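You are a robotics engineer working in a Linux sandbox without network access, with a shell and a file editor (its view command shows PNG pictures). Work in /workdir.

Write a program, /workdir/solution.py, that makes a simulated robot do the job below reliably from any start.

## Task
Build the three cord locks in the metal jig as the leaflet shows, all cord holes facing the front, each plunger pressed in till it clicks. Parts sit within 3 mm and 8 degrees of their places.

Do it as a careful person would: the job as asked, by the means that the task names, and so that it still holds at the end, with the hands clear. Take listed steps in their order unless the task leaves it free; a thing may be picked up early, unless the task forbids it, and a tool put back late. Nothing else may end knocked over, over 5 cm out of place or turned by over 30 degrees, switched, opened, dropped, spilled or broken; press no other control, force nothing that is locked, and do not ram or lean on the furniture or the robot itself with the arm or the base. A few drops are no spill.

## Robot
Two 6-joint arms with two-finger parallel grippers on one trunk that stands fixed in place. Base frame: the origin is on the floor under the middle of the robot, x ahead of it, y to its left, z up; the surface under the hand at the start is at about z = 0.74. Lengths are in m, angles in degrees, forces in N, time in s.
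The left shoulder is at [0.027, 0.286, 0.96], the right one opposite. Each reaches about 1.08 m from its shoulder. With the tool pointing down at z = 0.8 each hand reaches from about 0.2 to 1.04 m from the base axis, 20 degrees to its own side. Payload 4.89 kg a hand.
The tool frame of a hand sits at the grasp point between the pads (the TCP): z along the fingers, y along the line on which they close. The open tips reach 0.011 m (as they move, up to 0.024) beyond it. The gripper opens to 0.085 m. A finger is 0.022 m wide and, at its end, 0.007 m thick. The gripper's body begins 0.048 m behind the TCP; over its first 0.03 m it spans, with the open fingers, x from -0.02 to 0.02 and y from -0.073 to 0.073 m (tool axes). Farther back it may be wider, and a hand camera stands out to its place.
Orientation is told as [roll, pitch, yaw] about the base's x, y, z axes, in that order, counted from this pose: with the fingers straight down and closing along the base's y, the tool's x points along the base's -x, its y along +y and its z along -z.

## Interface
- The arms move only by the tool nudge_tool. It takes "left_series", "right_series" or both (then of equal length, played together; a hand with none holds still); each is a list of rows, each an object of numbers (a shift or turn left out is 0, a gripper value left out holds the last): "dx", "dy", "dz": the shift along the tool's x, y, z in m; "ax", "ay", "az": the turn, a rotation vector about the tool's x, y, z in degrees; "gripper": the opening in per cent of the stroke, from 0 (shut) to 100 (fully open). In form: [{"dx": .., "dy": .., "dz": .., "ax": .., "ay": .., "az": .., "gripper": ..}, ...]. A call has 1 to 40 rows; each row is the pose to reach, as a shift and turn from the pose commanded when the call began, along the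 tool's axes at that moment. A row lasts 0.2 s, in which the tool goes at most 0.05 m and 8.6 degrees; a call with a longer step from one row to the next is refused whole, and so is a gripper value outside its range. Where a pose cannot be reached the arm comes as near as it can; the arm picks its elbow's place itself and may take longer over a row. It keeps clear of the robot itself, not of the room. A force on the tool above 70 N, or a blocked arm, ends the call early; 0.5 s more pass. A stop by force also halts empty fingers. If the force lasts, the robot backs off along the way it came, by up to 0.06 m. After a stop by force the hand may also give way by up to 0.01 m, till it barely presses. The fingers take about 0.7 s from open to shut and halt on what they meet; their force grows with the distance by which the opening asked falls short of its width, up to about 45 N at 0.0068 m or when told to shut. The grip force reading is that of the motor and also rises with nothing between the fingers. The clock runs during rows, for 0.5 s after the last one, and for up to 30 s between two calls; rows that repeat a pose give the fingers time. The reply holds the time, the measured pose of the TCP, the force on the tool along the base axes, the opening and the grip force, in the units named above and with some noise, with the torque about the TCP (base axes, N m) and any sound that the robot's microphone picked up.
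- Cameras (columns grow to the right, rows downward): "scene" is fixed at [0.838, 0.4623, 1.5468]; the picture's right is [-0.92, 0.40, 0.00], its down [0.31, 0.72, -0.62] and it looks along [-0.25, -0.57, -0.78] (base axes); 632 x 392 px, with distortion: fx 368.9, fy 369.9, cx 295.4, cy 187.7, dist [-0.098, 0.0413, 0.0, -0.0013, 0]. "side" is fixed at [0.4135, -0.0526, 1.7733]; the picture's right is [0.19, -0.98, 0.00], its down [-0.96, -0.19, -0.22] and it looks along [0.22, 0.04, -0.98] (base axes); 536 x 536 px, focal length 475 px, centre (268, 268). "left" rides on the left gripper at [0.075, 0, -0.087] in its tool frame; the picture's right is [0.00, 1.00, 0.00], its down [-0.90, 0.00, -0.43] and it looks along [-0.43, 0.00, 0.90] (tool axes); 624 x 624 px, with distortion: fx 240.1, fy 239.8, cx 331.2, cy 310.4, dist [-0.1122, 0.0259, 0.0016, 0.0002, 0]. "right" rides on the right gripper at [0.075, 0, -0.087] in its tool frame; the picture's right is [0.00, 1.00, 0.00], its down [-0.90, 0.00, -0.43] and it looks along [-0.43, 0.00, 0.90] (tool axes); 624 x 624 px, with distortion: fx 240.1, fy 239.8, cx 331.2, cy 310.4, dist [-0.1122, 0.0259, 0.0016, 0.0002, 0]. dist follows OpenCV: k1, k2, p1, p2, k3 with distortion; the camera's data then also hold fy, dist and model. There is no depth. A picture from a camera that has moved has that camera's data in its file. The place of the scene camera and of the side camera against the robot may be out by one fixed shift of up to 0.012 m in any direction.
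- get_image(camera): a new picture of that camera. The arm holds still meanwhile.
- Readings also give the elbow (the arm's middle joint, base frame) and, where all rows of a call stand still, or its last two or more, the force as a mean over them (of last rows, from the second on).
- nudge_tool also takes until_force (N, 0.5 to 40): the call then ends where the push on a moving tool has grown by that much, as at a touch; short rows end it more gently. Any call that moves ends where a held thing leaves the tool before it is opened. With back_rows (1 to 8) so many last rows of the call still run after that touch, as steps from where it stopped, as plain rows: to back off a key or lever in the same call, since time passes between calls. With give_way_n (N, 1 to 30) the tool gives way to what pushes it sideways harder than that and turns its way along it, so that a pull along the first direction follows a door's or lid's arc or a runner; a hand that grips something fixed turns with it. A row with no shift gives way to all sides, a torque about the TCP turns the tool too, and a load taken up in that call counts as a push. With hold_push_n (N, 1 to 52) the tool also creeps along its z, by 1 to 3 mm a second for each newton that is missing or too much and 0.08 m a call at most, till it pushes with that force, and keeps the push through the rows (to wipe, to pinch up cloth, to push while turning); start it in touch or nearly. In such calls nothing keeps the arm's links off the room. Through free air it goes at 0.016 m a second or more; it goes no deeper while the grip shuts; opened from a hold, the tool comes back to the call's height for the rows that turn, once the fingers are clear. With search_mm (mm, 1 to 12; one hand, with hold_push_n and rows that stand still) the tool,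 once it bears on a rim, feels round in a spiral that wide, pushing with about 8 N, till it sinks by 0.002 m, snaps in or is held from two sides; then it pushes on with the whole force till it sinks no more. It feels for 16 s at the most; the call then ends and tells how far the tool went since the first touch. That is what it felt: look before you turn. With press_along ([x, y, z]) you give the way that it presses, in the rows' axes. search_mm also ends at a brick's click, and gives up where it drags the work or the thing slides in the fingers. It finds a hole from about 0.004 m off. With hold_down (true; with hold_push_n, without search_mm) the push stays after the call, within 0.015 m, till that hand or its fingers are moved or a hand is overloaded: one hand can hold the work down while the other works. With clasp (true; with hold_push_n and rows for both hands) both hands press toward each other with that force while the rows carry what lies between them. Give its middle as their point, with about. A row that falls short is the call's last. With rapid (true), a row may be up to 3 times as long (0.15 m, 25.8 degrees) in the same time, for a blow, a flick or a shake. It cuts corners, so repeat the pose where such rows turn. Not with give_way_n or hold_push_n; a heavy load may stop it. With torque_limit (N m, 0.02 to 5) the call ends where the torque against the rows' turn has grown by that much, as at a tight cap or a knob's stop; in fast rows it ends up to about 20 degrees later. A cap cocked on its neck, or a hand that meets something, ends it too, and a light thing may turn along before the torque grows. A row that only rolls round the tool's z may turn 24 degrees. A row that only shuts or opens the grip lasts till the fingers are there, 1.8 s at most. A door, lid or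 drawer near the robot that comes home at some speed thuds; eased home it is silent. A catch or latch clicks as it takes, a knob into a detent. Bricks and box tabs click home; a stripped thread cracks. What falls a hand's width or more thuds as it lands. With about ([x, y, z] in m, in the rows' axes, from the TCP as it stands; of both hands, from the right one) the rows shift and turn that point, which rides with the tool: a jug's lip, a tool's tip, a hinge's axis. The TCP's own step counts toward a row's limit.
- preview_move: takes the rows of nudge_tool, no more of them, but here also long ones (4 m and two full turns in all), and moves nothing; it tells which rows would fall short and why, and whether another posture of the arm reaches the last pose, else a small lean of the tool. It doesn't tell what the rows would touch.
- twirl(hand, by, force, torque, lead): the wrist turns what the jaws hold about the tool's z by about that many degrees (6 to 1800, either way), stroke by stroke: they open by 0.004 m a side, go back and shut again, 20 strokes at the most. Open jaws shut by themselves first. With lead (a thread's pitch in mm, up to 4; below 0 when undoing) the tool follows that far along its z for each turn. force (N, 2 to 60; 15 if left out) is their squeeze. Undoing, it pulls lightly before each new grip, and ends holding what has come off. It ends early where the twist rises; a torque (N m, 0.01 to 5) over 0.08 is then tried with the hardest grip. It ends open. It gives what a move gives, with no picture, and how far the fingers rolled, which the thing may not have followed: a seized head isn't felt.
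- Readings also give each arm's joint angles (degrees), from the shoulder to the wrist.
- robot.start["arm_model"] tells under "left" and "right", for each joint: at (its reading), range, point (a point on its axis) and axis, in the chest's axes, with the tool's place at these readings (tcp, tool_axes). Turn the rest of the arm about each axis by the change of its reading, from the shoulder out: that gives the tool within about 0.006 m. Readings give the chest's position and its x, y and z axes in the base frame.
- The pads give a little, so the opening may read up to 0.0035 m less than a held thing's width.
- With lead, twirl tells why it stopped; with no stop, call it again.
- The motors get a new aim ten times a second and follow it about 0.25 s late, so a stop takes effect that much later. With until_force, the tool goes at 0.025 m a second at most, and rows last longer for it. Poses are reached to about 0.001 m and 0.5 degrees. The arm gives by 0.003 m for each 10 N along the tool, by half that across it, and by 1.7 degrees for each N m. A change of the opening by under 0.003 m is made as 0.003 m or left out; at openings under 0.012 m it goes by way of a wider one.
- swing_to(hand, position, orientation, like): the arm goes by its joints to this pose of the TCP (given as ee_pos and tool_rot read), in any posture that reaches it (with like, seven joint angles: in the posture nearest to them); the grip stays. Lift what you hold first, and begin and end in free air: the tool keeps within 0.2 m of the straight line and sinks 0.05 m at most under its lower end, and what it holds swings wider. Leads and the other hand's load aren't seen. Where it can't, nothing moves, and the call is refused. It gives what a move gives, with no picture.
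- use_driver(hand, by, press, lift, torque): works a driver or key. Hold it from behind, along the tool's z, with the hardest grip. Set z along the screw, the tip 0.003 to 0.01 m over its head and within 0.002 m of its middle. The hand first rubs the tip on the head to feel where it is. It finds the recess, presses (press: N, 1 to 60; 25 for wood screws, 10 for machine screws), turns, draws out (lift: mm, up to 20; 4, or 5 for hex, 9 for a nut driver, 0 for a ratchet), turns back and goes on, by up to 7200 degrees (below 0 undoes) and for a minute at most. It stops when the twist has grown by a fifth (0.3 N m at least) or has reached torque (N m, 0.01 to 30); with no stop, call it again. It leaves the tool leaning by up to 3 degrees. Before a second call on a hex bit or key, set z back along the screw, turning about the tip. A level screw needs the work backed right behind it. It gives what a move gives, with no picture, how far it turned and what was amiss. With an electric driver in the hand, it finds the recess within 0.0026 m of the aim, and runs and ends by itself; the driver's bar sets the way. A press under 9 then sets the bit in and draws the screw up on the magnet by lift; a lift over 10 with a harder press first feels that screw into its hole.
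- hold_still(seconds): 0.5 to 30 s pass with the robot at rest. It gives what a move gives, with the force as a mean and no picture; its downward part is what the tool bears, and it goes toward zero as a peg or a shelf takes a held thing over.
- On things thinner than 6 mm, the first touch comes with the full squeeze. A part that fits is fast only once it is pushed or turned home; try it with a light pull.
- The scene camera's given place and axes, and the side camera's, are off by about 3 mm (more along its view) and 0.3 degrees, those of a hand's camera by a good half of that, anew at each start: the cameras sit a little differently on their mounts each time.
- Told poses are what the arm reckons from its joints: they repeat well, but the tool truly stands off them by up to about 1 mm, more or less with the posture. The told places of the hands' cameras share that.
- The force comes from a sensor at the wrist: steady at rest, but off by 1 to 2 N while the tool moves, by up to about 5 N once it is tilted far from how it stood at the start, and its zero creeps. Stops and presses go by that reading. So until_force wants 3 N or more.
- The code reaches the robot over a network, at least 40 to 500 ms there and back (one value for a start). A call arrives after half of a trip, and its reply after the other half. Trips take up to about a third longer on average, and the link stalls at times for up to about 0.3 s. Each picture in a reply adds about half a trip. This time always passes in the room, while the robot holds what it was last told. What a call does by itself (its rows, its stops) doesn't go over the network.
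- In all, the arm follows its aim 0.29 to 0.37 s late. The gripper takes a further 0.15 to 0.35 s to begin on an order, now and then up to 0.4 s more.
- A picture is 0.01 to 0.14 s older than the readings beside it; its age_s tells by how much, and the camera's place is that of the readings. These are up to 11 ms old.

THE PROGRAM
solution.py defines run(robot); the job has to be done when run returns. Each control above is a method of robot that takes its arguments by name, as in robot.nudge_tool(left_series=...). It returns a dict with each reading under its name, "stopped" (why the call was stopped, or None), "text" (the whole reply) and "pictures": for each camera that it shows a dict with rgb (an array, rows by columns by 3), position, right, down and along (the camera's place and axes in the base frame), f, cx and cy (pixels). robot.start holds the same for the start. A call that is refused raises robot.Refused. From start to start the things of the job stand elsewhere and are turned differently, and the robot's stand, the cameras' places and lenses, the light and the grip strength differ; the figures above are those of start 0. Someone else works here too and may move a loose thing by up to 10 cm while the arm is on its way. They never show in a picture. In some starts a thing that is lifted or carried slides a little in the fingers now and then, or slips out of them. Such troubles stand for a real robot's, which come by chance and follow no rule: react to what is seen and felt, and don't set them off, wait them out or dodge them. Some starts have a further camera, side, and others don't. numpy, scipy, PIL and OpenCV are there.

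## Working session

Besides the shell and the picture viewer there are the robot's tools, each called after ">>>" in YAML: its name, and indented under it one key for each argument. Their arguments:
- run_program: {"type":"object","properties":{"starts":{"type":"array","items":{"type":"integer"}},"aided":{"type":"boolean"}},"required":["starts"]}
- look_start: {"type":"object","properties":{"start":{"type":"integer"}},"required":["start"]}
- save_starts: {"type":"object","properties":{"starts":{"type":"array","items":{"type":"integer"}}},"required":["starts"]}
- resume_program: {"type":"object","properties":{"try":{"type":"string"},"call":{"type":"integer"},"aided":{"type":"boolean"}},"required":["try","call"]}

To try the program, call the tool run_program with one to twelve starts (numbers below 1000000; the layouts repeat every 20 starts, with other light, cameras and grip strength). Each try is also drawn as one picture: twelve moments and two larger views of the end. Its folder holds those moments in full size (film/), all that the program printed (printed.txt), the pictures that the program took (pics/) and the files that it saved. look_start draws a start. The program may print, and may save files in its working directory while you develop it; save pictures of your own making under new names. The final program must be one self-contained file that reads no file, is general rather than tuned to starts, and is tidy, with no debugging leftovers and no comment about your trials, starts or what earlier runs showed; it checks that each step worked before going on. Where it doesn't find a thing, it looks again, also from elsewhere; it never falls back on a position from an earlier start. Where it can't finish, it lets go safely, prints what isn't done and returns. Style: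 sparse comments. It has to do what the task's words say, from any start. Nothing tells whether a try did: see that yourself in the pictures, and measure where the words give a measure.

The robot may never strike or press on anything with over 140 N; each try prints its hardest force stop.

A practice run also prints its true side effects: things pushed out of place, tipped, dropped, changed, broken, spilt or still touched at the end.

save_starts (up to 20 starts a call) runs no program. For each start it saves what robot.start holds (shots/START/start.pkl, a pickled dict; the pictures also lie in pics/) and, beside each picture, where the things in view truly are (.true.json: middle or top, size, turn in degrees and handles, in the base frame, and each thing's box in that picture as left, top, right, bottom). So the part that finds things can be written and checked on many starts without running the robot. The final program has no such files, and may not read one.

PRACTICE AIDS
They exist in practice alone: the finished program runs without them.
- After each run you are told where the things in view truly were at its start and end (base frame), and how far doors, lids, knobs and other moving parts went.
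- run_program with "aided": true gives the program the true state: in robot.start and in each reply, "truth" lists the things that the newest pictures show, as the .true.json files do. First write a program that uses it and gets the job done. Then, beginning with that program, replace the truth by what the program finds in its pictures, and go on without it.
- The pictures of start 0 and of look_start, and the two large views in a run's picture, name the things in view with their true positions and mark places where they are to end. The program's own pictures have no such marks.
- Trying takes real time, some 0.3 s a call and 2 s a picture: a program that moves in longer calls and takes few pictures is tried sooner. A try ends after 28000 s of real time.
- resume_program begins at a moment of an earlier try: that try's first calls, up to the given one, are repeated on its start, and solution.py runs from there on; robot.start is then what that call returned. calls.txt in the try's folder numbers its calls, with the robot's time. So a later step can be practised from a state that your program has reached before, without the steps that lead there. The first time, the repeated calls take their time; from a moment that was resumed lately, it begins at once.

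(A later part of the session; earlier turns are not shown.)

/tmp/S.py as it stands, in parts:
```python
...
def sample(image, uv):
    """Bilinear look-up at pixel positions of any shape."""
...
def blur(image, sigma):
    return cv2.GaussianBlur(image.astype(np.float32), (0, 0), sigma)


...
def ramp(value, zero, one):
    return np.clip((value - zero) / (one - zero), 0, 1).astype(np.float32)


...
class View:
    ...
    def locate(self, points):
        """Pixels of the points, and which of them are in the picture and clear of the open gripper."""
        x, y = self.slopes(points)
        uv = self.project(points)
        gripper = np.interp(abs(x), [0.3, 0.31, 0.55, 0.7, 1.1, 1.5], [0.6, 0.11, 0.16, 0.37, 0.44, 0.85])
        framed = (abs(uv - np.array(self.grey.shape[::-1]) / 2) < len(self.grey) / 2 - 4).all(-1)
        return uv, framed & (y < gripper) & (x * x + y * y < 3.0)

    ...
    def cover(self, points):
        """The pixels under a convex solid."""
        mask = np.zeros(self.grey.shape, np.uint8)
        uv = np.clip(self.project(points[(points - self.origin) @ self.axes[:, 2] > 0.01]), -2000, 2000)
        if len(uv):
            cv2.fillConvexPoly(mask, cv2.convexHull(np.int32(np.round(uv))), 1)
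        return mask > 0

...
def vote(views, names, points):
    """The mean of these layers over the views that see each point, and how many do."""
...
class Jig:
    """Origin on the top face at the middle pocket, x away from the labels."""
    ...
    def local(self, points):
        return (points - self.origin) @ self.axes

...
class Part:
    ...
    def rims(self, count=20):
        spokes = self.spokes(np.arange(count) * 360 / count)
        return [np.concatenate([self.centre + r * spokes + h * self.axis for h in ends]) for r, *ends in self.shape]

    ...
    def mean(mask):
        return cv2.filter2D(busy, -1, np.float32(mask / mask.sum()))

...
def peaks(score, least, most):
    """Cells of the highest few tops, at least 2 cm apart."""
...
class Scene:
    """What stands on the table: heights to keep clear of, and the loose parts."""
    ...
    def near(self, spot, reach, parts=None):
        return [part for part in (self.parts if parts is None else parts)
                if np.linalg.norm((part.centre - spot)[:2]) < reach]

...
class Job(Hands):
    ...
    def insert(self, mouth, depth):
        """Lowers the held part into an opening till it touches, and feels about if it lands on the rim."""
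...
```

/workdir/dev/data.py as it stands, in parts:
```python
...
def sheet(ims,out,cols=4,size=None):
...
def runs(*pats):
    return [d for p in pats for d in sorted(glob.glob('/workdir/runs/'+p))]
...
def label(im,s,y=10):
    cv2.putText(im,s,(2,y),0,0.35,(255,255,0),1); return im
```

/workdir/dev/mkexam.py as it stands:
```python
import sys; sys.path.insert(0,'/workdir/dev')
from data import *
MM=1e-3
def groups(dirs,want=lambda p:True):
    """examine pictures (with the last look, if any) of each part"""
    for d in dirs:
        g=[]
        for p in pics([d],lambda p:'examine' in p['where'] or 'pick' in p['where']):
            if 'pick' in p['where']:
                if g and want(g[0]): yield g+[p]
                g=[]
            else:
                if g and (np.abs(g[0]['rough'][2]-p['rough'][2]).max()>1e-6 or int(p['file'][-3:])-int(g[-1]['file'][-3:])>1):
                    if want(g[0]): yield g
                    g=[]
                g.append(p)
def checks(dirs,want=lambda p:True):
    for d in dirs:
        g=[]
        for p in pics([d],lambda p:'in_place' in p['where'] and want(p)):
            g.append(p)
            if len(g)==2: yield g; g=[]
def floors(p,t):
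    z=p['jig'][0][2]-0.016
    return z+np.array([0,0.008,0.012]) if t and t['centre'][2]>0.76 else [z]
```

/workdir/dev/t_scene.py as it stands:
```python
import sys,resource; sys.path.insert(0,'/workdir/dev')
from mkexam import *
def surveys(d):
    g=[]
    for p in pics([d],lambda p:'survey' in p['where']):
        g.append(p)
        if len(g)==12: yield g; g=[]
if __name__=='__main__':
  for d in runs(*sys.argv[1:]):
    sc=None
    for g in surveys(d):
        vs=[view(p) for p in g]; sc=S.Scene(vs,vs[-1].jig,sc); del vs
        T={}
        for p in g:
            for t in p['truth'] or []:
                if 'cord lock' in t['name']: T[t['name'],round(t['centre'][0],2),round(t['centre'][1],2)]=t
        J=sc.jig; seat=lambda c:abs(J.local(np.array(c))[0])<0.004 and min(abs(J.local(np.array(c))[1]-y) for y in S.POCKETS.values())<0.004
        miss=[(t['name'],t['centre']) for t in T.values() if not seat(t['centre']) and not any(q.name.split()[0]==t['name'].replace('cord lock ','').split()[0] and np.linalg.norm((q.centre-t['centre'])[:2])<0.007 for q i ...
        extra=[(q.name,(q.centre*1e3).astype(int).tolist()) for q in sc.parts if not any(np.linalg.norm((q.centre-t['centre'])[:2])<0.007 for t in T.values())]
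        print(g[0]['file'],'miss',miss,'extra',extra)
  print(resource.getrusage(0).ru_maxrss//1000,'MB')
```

View /workdir/v/show.png

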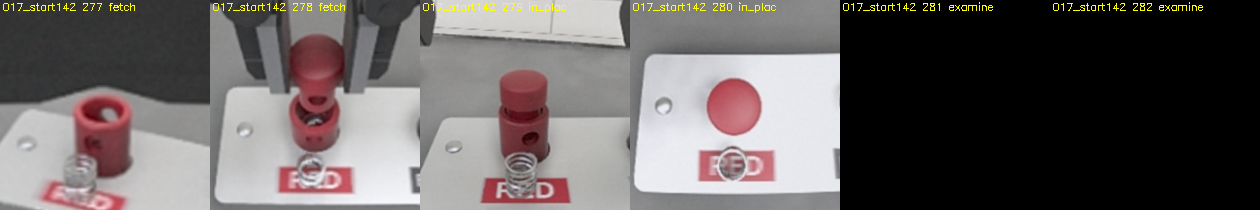

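```bash
cd /workdir; export OMP_NUM_THREADS=1 OPENBLAS_NUM_THREADS=1; cat > dev/t_ins.py <<'E'
import sys,re,glob,numpy as np
np.set_printoptions(precision=2,suppress=True,linewidth=200)
def rows(d):
    out=[]
    for l in open(d+'/log.txt'):
        m=re.match(r'\s*([\d.]+) p(\d+) (\w) (\S+) rows(\d+) held=(.*?) tip \[(.*?)\] yaw (\S+) lean (\S+) err \[(.*?)\] w (\S+) F \[(.*?)\] ?(.*)',l)
        if m: out.append(dict(t=float(m[1]),p=int(m[2]),side=m[3],where=m[4],rows=int(m[5]),held=m[6],tip=np.array(m[7].split(),float),yaw=float(m[8]),lean=float(m[9]),err=np.array(m[10].split(),float),w=float(m[11]),F=np.array(m[12].split(),float),rest=m[13]))
    return out
if __name__=='__main__':
  for pat in sys.argv[1:]:
    for d in sorted(glob.glob('/workdir/runs/'+pat)):
        R=rows(d); s=''
        for i,r in enumerate(R):
            if r['where'].startswith('feel_down<insert'):
                k=i-1
                while 'settle' in R[k]['where']: k-=1
                if '_insert2' in R[i-1]['where'] and 'follow' in R[i-1]['where']: continue
                rim='search_mm' in R[i+1]['rest']
                s+=' %s%s n%d %.1f>%.1f%s'%(r['held'].split()[-1][0],r['side'],i-1-k,np.hypot(*R[i-1]['err'][:2]),np.hypot(*r['err'][:2]),' RIM' if rim else '')+';'
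        print(d[14:],s)
E
python dev/t_ins.py '01[2-7]*'
```

```text
012_start65  br n1 0.4>0.8; br n0 0.1>0.2; br n4 0.6>0.6; sr n3 0.2>0.2; sl n3 0.4>0.5; sr n3 0.3>0.3; pr n0 0.4>0.6; pr n1 0.1>0.1; pr n2 0.4>0.5;
012_start66  bl n3 0.5>0.1; bl n5 0.3>0.0; bl n2 0.2>0.8; sl n1 0.2>0.4; sl n3 0.6>0.1; sr n6 0.5>0.3; pr n1 0.3>0.4; pr n4 0.5>0.3; pr n3 0.7>0.6;
012_start82  br n0 0.3>0.5; bl n1 0.2>0.4; bl n6 0.9>0.5; sr n4 0.3>0.5; sr n4 0.4>0.1; sr n2 0.1>0.7; pr n7 0.3>0.7; pr n3 0.5>0.4; pr n0 0.2>0.4;
012_start88  bl n1 0.1>0.2; bl n6 0.6>0.4; bl n1 0.2>0.2; sl n1 0.2>0.3; sr n3 1.0>0.8; sl n0 0.4>0.3; pr n6 0.8>0.7; pr n1 0.2>0.3; pr n1 0.3>0.2;
012_start96  br n1 0.4>0.7; bl n3 0.4>0.4; bl n5 0.5>0.4; sl n0 0.2>0.5; sl n3 0.8>0.4; sr n3 0.7>0.4; pr n5 0.2>0.1; pr n4 0.6>0.5; pr n6 0.7>0.5;
012_start97  bl n3 0.5>0.4; bl n3 1.2>0.9; bl n1 0.4>0.4; sl n3 1.1>0.8; sr n3 0.2>0.3; pr n3 0.4>0.5; pr n3 0.4>1.0;Traceback (most recent call last):
  File "/workdir/dev/t_ins.py", line 12, in <module>
    R=rows(d); s=''
  File "/workdir/dev/t_ins.py", line 5, in rows
    for l in open(d+'/log.txt'):
             ~~~~^^^^^^^^^^^^^^
FileNotFoundError: [Errno 2] No such file or directory: '/workdir/runs/013_start97/log.txt'
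```

```bash
cd /workdir; export OMP_NUM_THREADS=1 OPENBLAS_NUM_THREADS=1; python dev/t_ins.py '01[4-7]*'; grep -h -B1 -A3 "settle" runs/014_start100/log.txt | cut -c1-200 | head -60
```

```text
014_start100  bl n3 0.2>0.7; br n1 0.1>0.4; br n2 0.4>0.4; sr n1 0.3>0.5; sr n1 0.3>0.5; sr n0 0.7>0.9; pr n1 0.3>0.3; pr n1 0.2>0.5; pr n1 0.2>0.6;
014_start101  bl n3 0.1>0.8; bl n0 0.4>0.4; br n3 0.7>0.4; sr n2 0.2>0.4; sr n4 0.4>0.3; sr n1 0.3>0.4; pr n6 0.3>0.3; pr n1 0.1>0.3; pr n3 0.3>0.1;
014_start102  bl n2 0.3>0.5; bl n3 1.1>0.2; bl n5 0.2>0.4; sl n1 0.4>0.2; sr n3 0.3>0.4; sr n3 1.1>0.7; pr n3 0.6>0.7; pr n3 0.4>0.1; pr n1 0.4>0.3;
014_start103  bl n1 0.1>0.1; bl n6 0.2>0.5; bl n1 0.2>0.1; sl n0 0.2>0.4; sl n1 0.3>0.6; sl n3 0.4>0.1; pr n1 0.2>0.1; pr n1 0.2>0.1; pr n3 0.4>0.2;
014_start104  bl n2 0.3>0.5; bl n3 0.3>0.1; bl n3 0.4>0.5; sr n0 0.4>0.7; sl n3 0.7>0.6; sr n5 0.8>0.4; pr n1 0.3>0.7; pr n3 0.5>0.5; pr n3 0.4>0.4;
014_start107  bl n3 0.4>0.4; bl n3 0.9>0.1; bl n1 0.1>0.2; sl n2 0.3>0.5; sr n1 0.3>0.1; sr n3 0.4>0.4; pr n6 0.6>0.3; pr n4 0.3>0.9; pr n1 0.3>0.4;
014_start109  br n5 0.3>0.6; bl n1 0.2>0.1; bl n2 0.3>0.4; sl n3 0.1>0.9; sr n0 0.7>0.9; sr n3 0.8>0.5; pr n6 0.9>0.3; pr n3 0.7>0.6; pr n3 0.2>1.0;
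014_start97  bl n3 0.8>0.3; bl n5 0.3>0.2; bl n3 0.6>0.5; sr n2 0.2>0.4; sl n1 0.4>1.0; sr n0 0.2>0.2; pr n2 0.3>0.2; pr n5 0.1>0.8; pr n1 0.1>0.4;
015_start110  bl n1 0.4>0.7; bl n0 0.1>0.4; sl n2 0.4>0.6; sr n6 0.9>0.2; sl n1 0.4>0.3; pr n2 0.4>0.4; pr n1 0.3>0.3;
015_start111  bl n2 0.4>0.3; bl n3 0.4>0.5; br n3 1.0>0.3; sr n1 0.2>0.3; sl n3 0.8>0.1; pr n2 0.4>0.5; pr n3 0.9>0.4; pl n1 0.4>0.2;
015_start112 
015_start113  bl n3 0.6>0.2; bl n6 0.3>0.4; sl n2 0.2>0.9; sr n0 0.2>0.5; sr n3 0.5>0.9; pr n0 0.1>0.4; pr n3 0.4>0.9; pr n1 0.4>0.3;
015_start114  bl n0 0.2>0.3; bl n1 0.3>0.2; sl n1 0.1>0.4; sl n3 0.7>0.4; pr n3 0.7>0.6;
015_start118  bl n1 0.3>0.2; bl n3 0.4>0.6; sl n0 0.3>0.0; sl n1 0.4>0.4; sl n0 0.2>0.6; pr n3 0.4>0.1; pr n1 0.3>0.9; pl n3 0.6>0.5;
016_start120  br n0 0.3>0.6; br n2 0.2>0.3; br n6 0.8>0.2; sr n3 0.5>0.4; sr n2 0.4>0.2; pl n0 0.5>1.0; pl n0 0.7>0.9; pl n2 0.4>0.2 RIM;
016_start121  br n1 0.1>0.4; br n2 0.3>0.5; br n4 0.4>0.3; sr n1 0.1>0.4; sr n2 0.3>0.5; pr n1 0.2>0.7;
016_start123  bl n1 0.4>0.5; bl n3 0.4>0.6; bl n1 0.1>0.3; sl n1 0.2>0.4; sl n1 0.4>0.3; sl n3 0.2>0.6; pr n1 0.3>0.3; pr n2 0.2>0.1; pr n0 0.1>0.3;
016_start127  bl n3 0.6>0.3; br n1 0.3>0.7; bl n2 0.3>0.6; sr n0 0.1>0.1; sr n4 0.3>0.3; pr n3 0.1>0.1; pr n6 0.6>1.0; pr n6 0.4>0.4;
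016_start131  bl n3 0.2>0.2; bl n3 0.4>1.0; br n3 0.2>0.1; sl n3 0.5>0.2; sr n0 0.5>0.3; pr n1 0.4>0.7; pr n0 0.4>0.7 RIM;
016_start132  bl n1 0.3>0.5; bl n4 0.1>0.2; br n1 0.4>0.4; sr n1 0.1>0.5; sr n0 0.2>0.4; pr n5 0.2>0.7; pr n4 0.6>0.4; pr n2 0.0>0.3;
017_start140  bl n3 0.2>0.4; br n4 0.4>0.1; br n6 1.1>0.4; sr n3 0.8>0.6; sr n1 0.1>0.8; sr n1 0.3>0.4; pl n5 0.9>0.5; pr n5 0.3>0.5; pr n3 0.6>0.3;
017_start141  bl n3 0.7>0.6; bl n1 0.2>0.2; br n6 0.8>0.1; sr n3 0.4>0.5; sr n3 0.6>0.4; pl n3 0.2>0.4; pr n3 0.1>0.9;
017_start142  bl n6 0.6>0.3; bl n7 0.2>0.5; bl n6 0.8>0.5; sr n0 0.2>0.6; sr n1 0.1>0.3; pl n3 0.9>1.0 RIM; pr n2 0.3>0.1;
017_start143  bl n2 0.3>0.5; bl n1 0.2>0.4; bl n3 0.4>0.3; sl n2 0.3>0.9; sl n0 0.4>0.5; pl n3 0.5>0.4; pr n3 0.5>0.3;
INHAND red barrel (array([-0. ,  0.1, -0.5]), np.float64(0.1), np.float64(0.3))
 123.7 p29 l follow<settle<line_up<fetch rows2 held=red barrel tip [696.  -19.4 782.3] yaw -0.1 lean -0.3 err [-0.2  0.4 -0.6] w 22.0 F [ 0.2  0.3 -0.6]   
 124.9 p29 l follow<settle<line_up<fetch rows2 held=red barrel tip [696.4 -20.9 783.2] yaw -0.1 lean -0.0 err [ 0.2 -1.1  0.3] w 22.0 F [ 0.1  0.2 -0.3]   
 126.0 p29 l follow<settle<line_up<fetch rows2 held=red barrel tip [696.3 -19.7 783.5] yaw -0.1 lean 0.1 err [0.2 0.1 0.6] w 22.0 F [-0.1  0.4 -0.3]   
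 130.0 p29 l feel_down<insert<install rows17 held=red barrel tip [696.1 -19.1 764.2] yaw -0.6 lean -0.0 err [-0.1  0.7  3.3] w 22.0 F [0.1 0.1 0.8] {'until_force': 5.0} stopped in row 17 (left hand): 
 131.7 p29 l grip<release<install rows3 held=None tip [696.1 -19.1 764.2] yaw -0.6 lean -0.0 err [0. 0. 0.] w 31.6 F [0.1 0.3 0. ]   
 133.1 p29 l follow<rise<release<install rows3 held=None tip [696.3 -19.3 794.1] yaw -0.6 lean -0.0 err [ 0.2 -0.2 -0.1] w 31.6 F [ 0.4 -0.1 -0.1]   
--
INHAND black barrel (array([ 0. , -0.4,  0. ]), np.float64(0.2), np.float64(0.8))
 174.6 p36 r follow<settle<line_up<fetch rows2 held=black barrel tip [695.4 -80.5 783.1] yaw -0.6 lean 0.2 err [-0.  -0.1 -0.7] w 22.0 F [ 0.   0.  -0.4]   
 178.5 p36 r feel_down<insert<install rows16 held=black barrel tip [695.7 -80.2 764. ] yaw -1.0 lean -0.0 err [0.3 0.2 2.2] w 22.0 F [-0.9 -0.1  4.1] {'until_force': 5.0}  
 180.7 p36 r grip<release<install rows3 held=None tip [695.8 -80.3 764.1] yaw -1.0 lean -0.0 err [ 0.1 -0.1  0.1] w 31.6 F [ 0.4  0.2 -0.1]   
 182.0 p36 r follow<rise<release<install rows3 held=None tip [695.5 -80.6 792. ] yaw -1.0 lean -0.0 err [-0.3 -0.3 -2.1] w 31.6 F [ 0.   0.6 -0.3]   
--
INHAND teal barrel (array([-0. , -0.7,  1. ]), np.float64(-0.2), np.float64(0.5))
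 220.5 p43 r follow<settle<line_up<fetch rows2 held=teal barrel tip [ 695.2 -139.9  784.5] yaw -0.5 lean -0.1 err [-0.2  0.4  0.5] w 22.0 F [-0.1  0.3  0. ]   
 221.8 p43 r follow<settle<line_up<fetch rows2 held=teal barrel tip [ 695.2 -140.   783.5] yaw -0.5 lean 0.1 err [-0.2  0.3 -0.5] w 22.0 F [ 0.4  0.1 -0.2]   
INHAND teal barrel (array([0., 0., 0.]), np.float64(0.5), np.float64(0.3))
 226.1 p44 r feel_down<insert<install rows16 held=teal barrel tip [ 695.3 -140.7  763.7] yaw -0.5 lean -0.1 err [-0.1 -0.4  1.7] w 22.0 F [-0.4  0.   4.2] {'until_force': 5.0}  
 228.3 p44 r grip<release<install rows3 held=None tip [ 695.2 -140.7  763.7] yaw -0.5 lean -0.1 err [-0.1  0.   0. ] w 31.6 F [-0.2  0.  -0.2]   
--
INHAND spring (array([ 0. , -0.6,  0. ]), 0.0, 0.0)
 258.1 p50 r follow<settle<line_up<fetch rows2 held=spring tip [695.3 -19.3 793.1] yaw -0.3 lean 0.3 err [ 0.2  0.2 -0. ] w 12.0 F [-0.2 -0.5 -0.9]   
INHAND spring (array([ 0. , -0.1,  0. ]), 0.0, 0.0)
 261.9 p51 r feel_down<insert<install rows14 held=spring tip [695.2 -19.  778.4] yaw -0.3 lean -0.2 err [0.1 0.5 3.3] w 12.0 F [-0.1 -0.3  0.4] {'until_force': 5.0} stopped in row 14 (right hand): the
 263.6 p51 r grip<release<install rows3 held=None tip [695.2 -19.  778.4] yaw -0.3 lean -0.2 err [0. 0. 0.] w 22.0 F [ 0.1  0.  -0.2]   
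--
INHAND spring (array([ 0. , -0.6,  0. ]), 0.0, 0.0)
 291.7 p57 r follow<settle<line_up<fetch rows2 held=spring tip [696.  -80.3 793.9] yaw -0.2 lean -0.1 err [0.2 0.2 0.5] w 12.0 F [ 0.1 -0.1 -0.7]   
 295.2 p57 r feel_down<insert<install rows14 held=spring tip [696.3 -80.5 778.5] yaw -0.2 lean -0.1 err [ 0.5 -0.   3.1] w 12.0 F [ 0.1 -0.4  0.8] {'until_force': 5.0} stopped in row 14 (right hand): 
 297.0 p57 r grip<release<install rows3 held=None tip [696.2 -80.6 778.5] yaw -0.2 lean -0.1 err [-0.1 -0.1  0. ] w 22.0 F [ 0.2 -0.2 -0.2]   
 298.4 p57 r follow<rise<release<install rows3 held=None tip [696.2 -80.5 808.2] yaw -0.2 lean -0.1 err [ 0.   0.1 -0.3] w 22.0 F [ 0.1 -0.2 -0.9]   
--
INHAND red plunger (array([ 0. , -0.6, -1. ]), np.float64(0.0), np.float64(0.2))
 368.4 p70 r follow<settle<line_up<fetch rows2 held=red plunger tip [695.2 -19.2 805.5] yaw -0.2 lean -0.1 err [-0.2  0.2  0.2] w 19.6 F [-0.5 -0.3  0. ]   
 372.7 p70 r feel_down<insert<install rows19 held=red plunger tip [695.6 -19.2 783.8] yaw -0.2 lean -0.1 err [0.2 0.2 4.5] w 19.6 F [-0.5 -0.7  0.9] {'until_force': 5.0} stopped in row 18 (right hand)
 376.1 p70 r feel_down<install<work_on rows22 held=red plunger tip [696.5 -19.  782.4] yaw -0.2 lean 0.3 err [ 1.   0.2 18.6] w 19.6 F [-0.3 -0.1  2.1] {'until_force': 20.0} stopped in row 14 (right h
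 377.8 p70 r grip<release<install rows3 held=None tip [695.3 -19.4 781.5] yaw -0.2 lean 0.3 err [-1.2 -0.4 -0.9] w 30.0 F [-0.1  0.   0. ]   
--
INHAND black plunger (array([-0. , -0.6, -0.5]), np.float64(-0.3), np.float64(-1.2))
 415.4 p77 r follow<settle<line_up<fetch rows2 held=black plunger tip [695.3 -80.4 805.7] yaw 0.9 lean -0.1 err [-0.2 -0.  -0.1] w 19.6 F [-0.1 -0.3 -0.1]   
 419.9 p77 r feel_down<insert<install rows19 held=black plunger tip [696.  -80.5 783.6] yaw 0.9 lean 0.2 err [ 0.5 -0.1  3.8] w 19.6 F [-0.3 -0.3  0.8] {'until_force': 5.0} stopped in row 19 (right ha
 423.4 p77 r feel_down<install<work_on rows22 held=black plunger tip [696.7 -79.8 782.5] yaw 0.9 lean 0.2 err [ 0.7  0.7 18.9] w 19.6 F [0.  0.1 2.5] {'until_force': 20.0} stopped in row 14 (right han
 425.2 p77 r grip<release<install rows3 held=None tip [696.3 -80.7 781.2] yaw 0.9 lean 0.2 err [-0.4 -0.9 -1.3] w 30.0 F [-0.4 -0.2 -0.1]   
--
INHAND teal plunger (array([ 0. , -0.4, -0. ]), np.float64(-0.2), np.float64(-1.2))
 462.0 p84 r follow<settle<line_up<fetch rows2 held=teal plunger tip [ 695.  -140.5  806.4] yaw 0.7 lean -0.1 err [ 0.2 -0.1 -0.5] w 19.6 F [-0.1  0.1 -0.1]   
 466.5 p84 r feel_down<insert<install rows19 held=teal plunger tip [ 695.2 -140.8  784.4] yaw 1.2 lean -0.0 err [ 0.5 -0.4  3.5] w 19.6 F [-0.3  0.1  1. ] {'until_force': 5.0} stopped in row 19 (right
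 469.9 p84 r feel_down<install<work_on rows22 held=teal plunger tip [ 696.8 -140.1  783. ] yaw 1.2 lean 0.3 err [ 1.6  0.7 18.6] w 19.6 F [-0.1  0.   2.4] {'until_force': 20.0} stopped in row 14 (righ
 471.7 p84 r grip<release<install rows3 held=None tip [ 695.5 -140.6  782.1] yaw 1.2 lean 0.3 err [-1.3 -0.5 -0.9] w 30.0 F [ 0.  -0.4  0. ]   
```

```bash
cd /workdir; export OMP_NUM_THREADS=1 OPENBLAS_NUM_THREADS=1; python - <<'E'
import sys; sys.path.insert(0,'dev')
from t_ins import *
A=[];L=[]
for d in sorted(glob.glob('/workdir/runs/01[4-7]*')):
    R=rows(d)
    for a,b,c in zip(R,R[1:],R[2:]):
        if a['side']==b['side']==c['side'] and all(x['where'].startswith('follow') and not x['rest'].strip() and abs(x['err']).max()<2.5 for x in (a,b,c)):
            A.append(np.r_[a['err'],b['err'],c['err'],b['rows'],c['rows']])
A=np.array(A); print(len(A), 'std',A[:,:3].std(0),'mean',A[:,:3].mean(0))
for name,m in (('all',A[:,9]>0),('short',(A[:,10]<=2)),('long',A[:,10]>6)):
    B=A[m]; print(name,len(B),'std',B[:,6:9].std(0),'lag1',[round(np.corrcoef(B[:,3+k],B[:,6+k])[0,1],2) for k in range(3)],'lag2',[round(np.corrcoef(B[:,k],B[:,6+k])[0,1],2) for k in range(3)])
E
grep -h -o "stopped in row.*" runs/017*/log.txt | sed 's/row [0-9]*//; s/(left hand)//; s/(right hand)//' | sort | uniq -c; tail -30 runs/017_start142/calls.txt | cut -c1-300
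```

```text
4425 std [0.49 0.43 0.49] mean [-0.01  0.01 -0.01]
all 4425 std [0.5  0.44 0.48] lag1 [np.float64(-0.3), np.float64(-0.35), np.float64(-0.27)] lag2 [np.float64(-0.01), np.float64(-0.03), np.float64(0.01)]
short 761 std [0.4  0.41 0.4 ] lag1 [np.float64(-0.32), np.float64(-0.38), np.float64(-0.4)] lag2 [np.float64(-0.1), np.float64(-0.09), np.float64(0.0)]
long 3125 std [0.53 0.44 0.5 ] lag1 [np.float64(-0.31), np.float64(-0.36), np.float64(-0.24)] lag2 [np.float64(0.0), np.float64(0.0), np.float64(0.01)]
     17 stopped in  : the force on the tool changed by as much as was asked; the commanded pose now lies on the row's line, as far along as  
      5 stopped in  : the force on the tool changed by as much as was asked; the commanded pose now lies on the row's line, as far along as  snap
     19 stopped in  : the force on the tool changed by as much as was asked; the commanded pose now lies on the row's line, as far along as t 
      4 stopped in  : the force on the tool changed by as much as was asked; the commanded pose now lies on the row's line, as far along as t snap
      1 stopped in  : the force on the tool changed by as much as was asked; the commanded pose now lies on the row's line, as far along as th 
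716 1407.4 s get_image
717 1412.0 s nudge_tool
718 1415.6 s nudge_tool
719 1415.8 s get_image
720 1419.1 s nudge_tool
721 1419.2 s get_image
722 1422.6 s nudge_tool
723 1422.8 s get_image
724 1427.6 s nudge_tool
725 1427.8 s get_image
726 1430.5 s nudge_tool
727 1432.4 s nudge_tool
728 1435.6 s nudge_tool
729 1437.4 s nudge_tool
730 1438.5 s nudge_tool
731 1443.3 s nudge_tool
732 1443.5 s get_image
733 1444.9 s nudge_tool
734 1446.1 s nudge_tool
735 1450.5 s nudge_tool
736 1454.8 s nudge_tool
737 1456.6 s nudge_tool
738 1457.9 s nudge_tool
739 1460.3 s nudge_tool
740 1460.5 s get_image
741 1463.1 s nudge_tool
742 1463.2 s get_image
743 1464.8 s nudge_tool
744 1466.2 s nudge_tool
745 1471.5 s nudge_tool
```

```bash
cd /workdir; export OMP_NUM_THREADS=1 OPENBLAS_NUM_THREADS=1; nproc; cat > dev/t_nov.py <<'E'
import sys; sys.path.insert(0,'/workdir/dev')
from t_scene import *
from scipy import ndimage
MM=1e-3
def novelty(sc,views,firsts,spots,parts):
    total=count=0
    for view,first in zip(views,firsts):
        ground=spots+(spots-view.origin)*7*MM/(view.origin[2]-spots[...,2:])
        (now,seen),(then,known)=view.locate(ground),first.locate(ground)
        change=np.log(S.sample(S.blur(view.rgb,0.8),now)+20)-np.log(S.sample(S.blur(first.rgb,0.8),then)+20)
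        change=np.uint8(np.clip(128+200*change,0,255))
        change=cv2.absdiff(change,cv2.medianBlur(change,15)).max(-1)
        hidden=np.zeros(view.grey.shape,bool)
        for part in parts: hidden|=view.cover(np.concatenate(part.rims()))
        hidden=ndimage.binary_dilation(hidden,iterations=3)
        use=seen&known&(S.sample(np.float32(hidden),now)<0.5)
        total=total+S.ramp(change,10,30)*use; count=count+use
    return total/(count+0.7)
ims=[]
for d in runs(*sys.argv[2:]):
    sc=None;firsts=None
    for k,g in enumerate(surveys(d)):
        g.sort(key=lambda p:p['side']); jig=S.Jig(*g[-1]['jig'])
        vs=[view(p) for p in g]
        if firsts is None: firsts=vs; sc=S.Scene(vs,jig); continue
        T={}
        for p in g:
            for t in p['truth'] or []:
                if 'cord lock spring' in t['name'] and t['centre'][2]>0.7565: T[round(t['centre'][0],2),round(t['centre'][1],2)]=t
        sc=S.Scene(vs,jig,sc)
        spots=sc.grid+(sc.floor-sc.table+7*MM)[...,None]*S.UP
        pl=[p for p in sc.parts if p.kind!='spring']
        n=novelty(sc,vs,firsts,spots,pl); gr=S.vote(vs,['lines'],spots)[0]
        score=S.blur(n,1.2)*(sc.floor>sc.table+1e-3)
        old=S.blur(gr,1.2)-sc.first_grain
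        out=[]
        for c in S.peaks(score,0.25,8):
            if sc.near(spots[c],0.014,pl): continue
            e=[np.linalg.norm((spots[c]-t['centre'])[:2]) for t in T.values()]
            out.append('%s%.2f g%.2f o%.2f %s'%('HIT %.1fmm '%(min(e)*1e3) if e and min(e)<0.012 else '',score[c],S.blur(gr,1.2)[c],old[c],(jig.local(spots[c])*1e3).astype(int)))
        print(g[0]['file'],len(T),' | '.join(out),flush=True)
        i,j=((jig.origin-sc.grid[0,0])/S.CELL)[:2].astype(int)
        if T: ims.append(label(np.uint8(np.dstack([n[i+50:i-50:-1,j+130:j-130:-1]*255]*3)).copy(),g[0]['file']))
if ims: sheet(ims[:24],'v/nov%s.png'%sys.argv[1],4)
E
(python dev/t_nov.py a '017_start14[01]' > /tmp/a.txt & python dev/t_nov.py b '017_start14[23]' > /tmp/b.txt & python dev/t_nov.py c '016_start13*' > /tmp/c.txt & python dev/t_nov.py d '016_start12*' > /tmp/d.txt; wait); cat /tmp/[abcd].txt | cut -c1-250
```

```text
1
Still running in the background as job /tmp/bash_jobs.1000/e4d676aa2acf (pid 20110).
```

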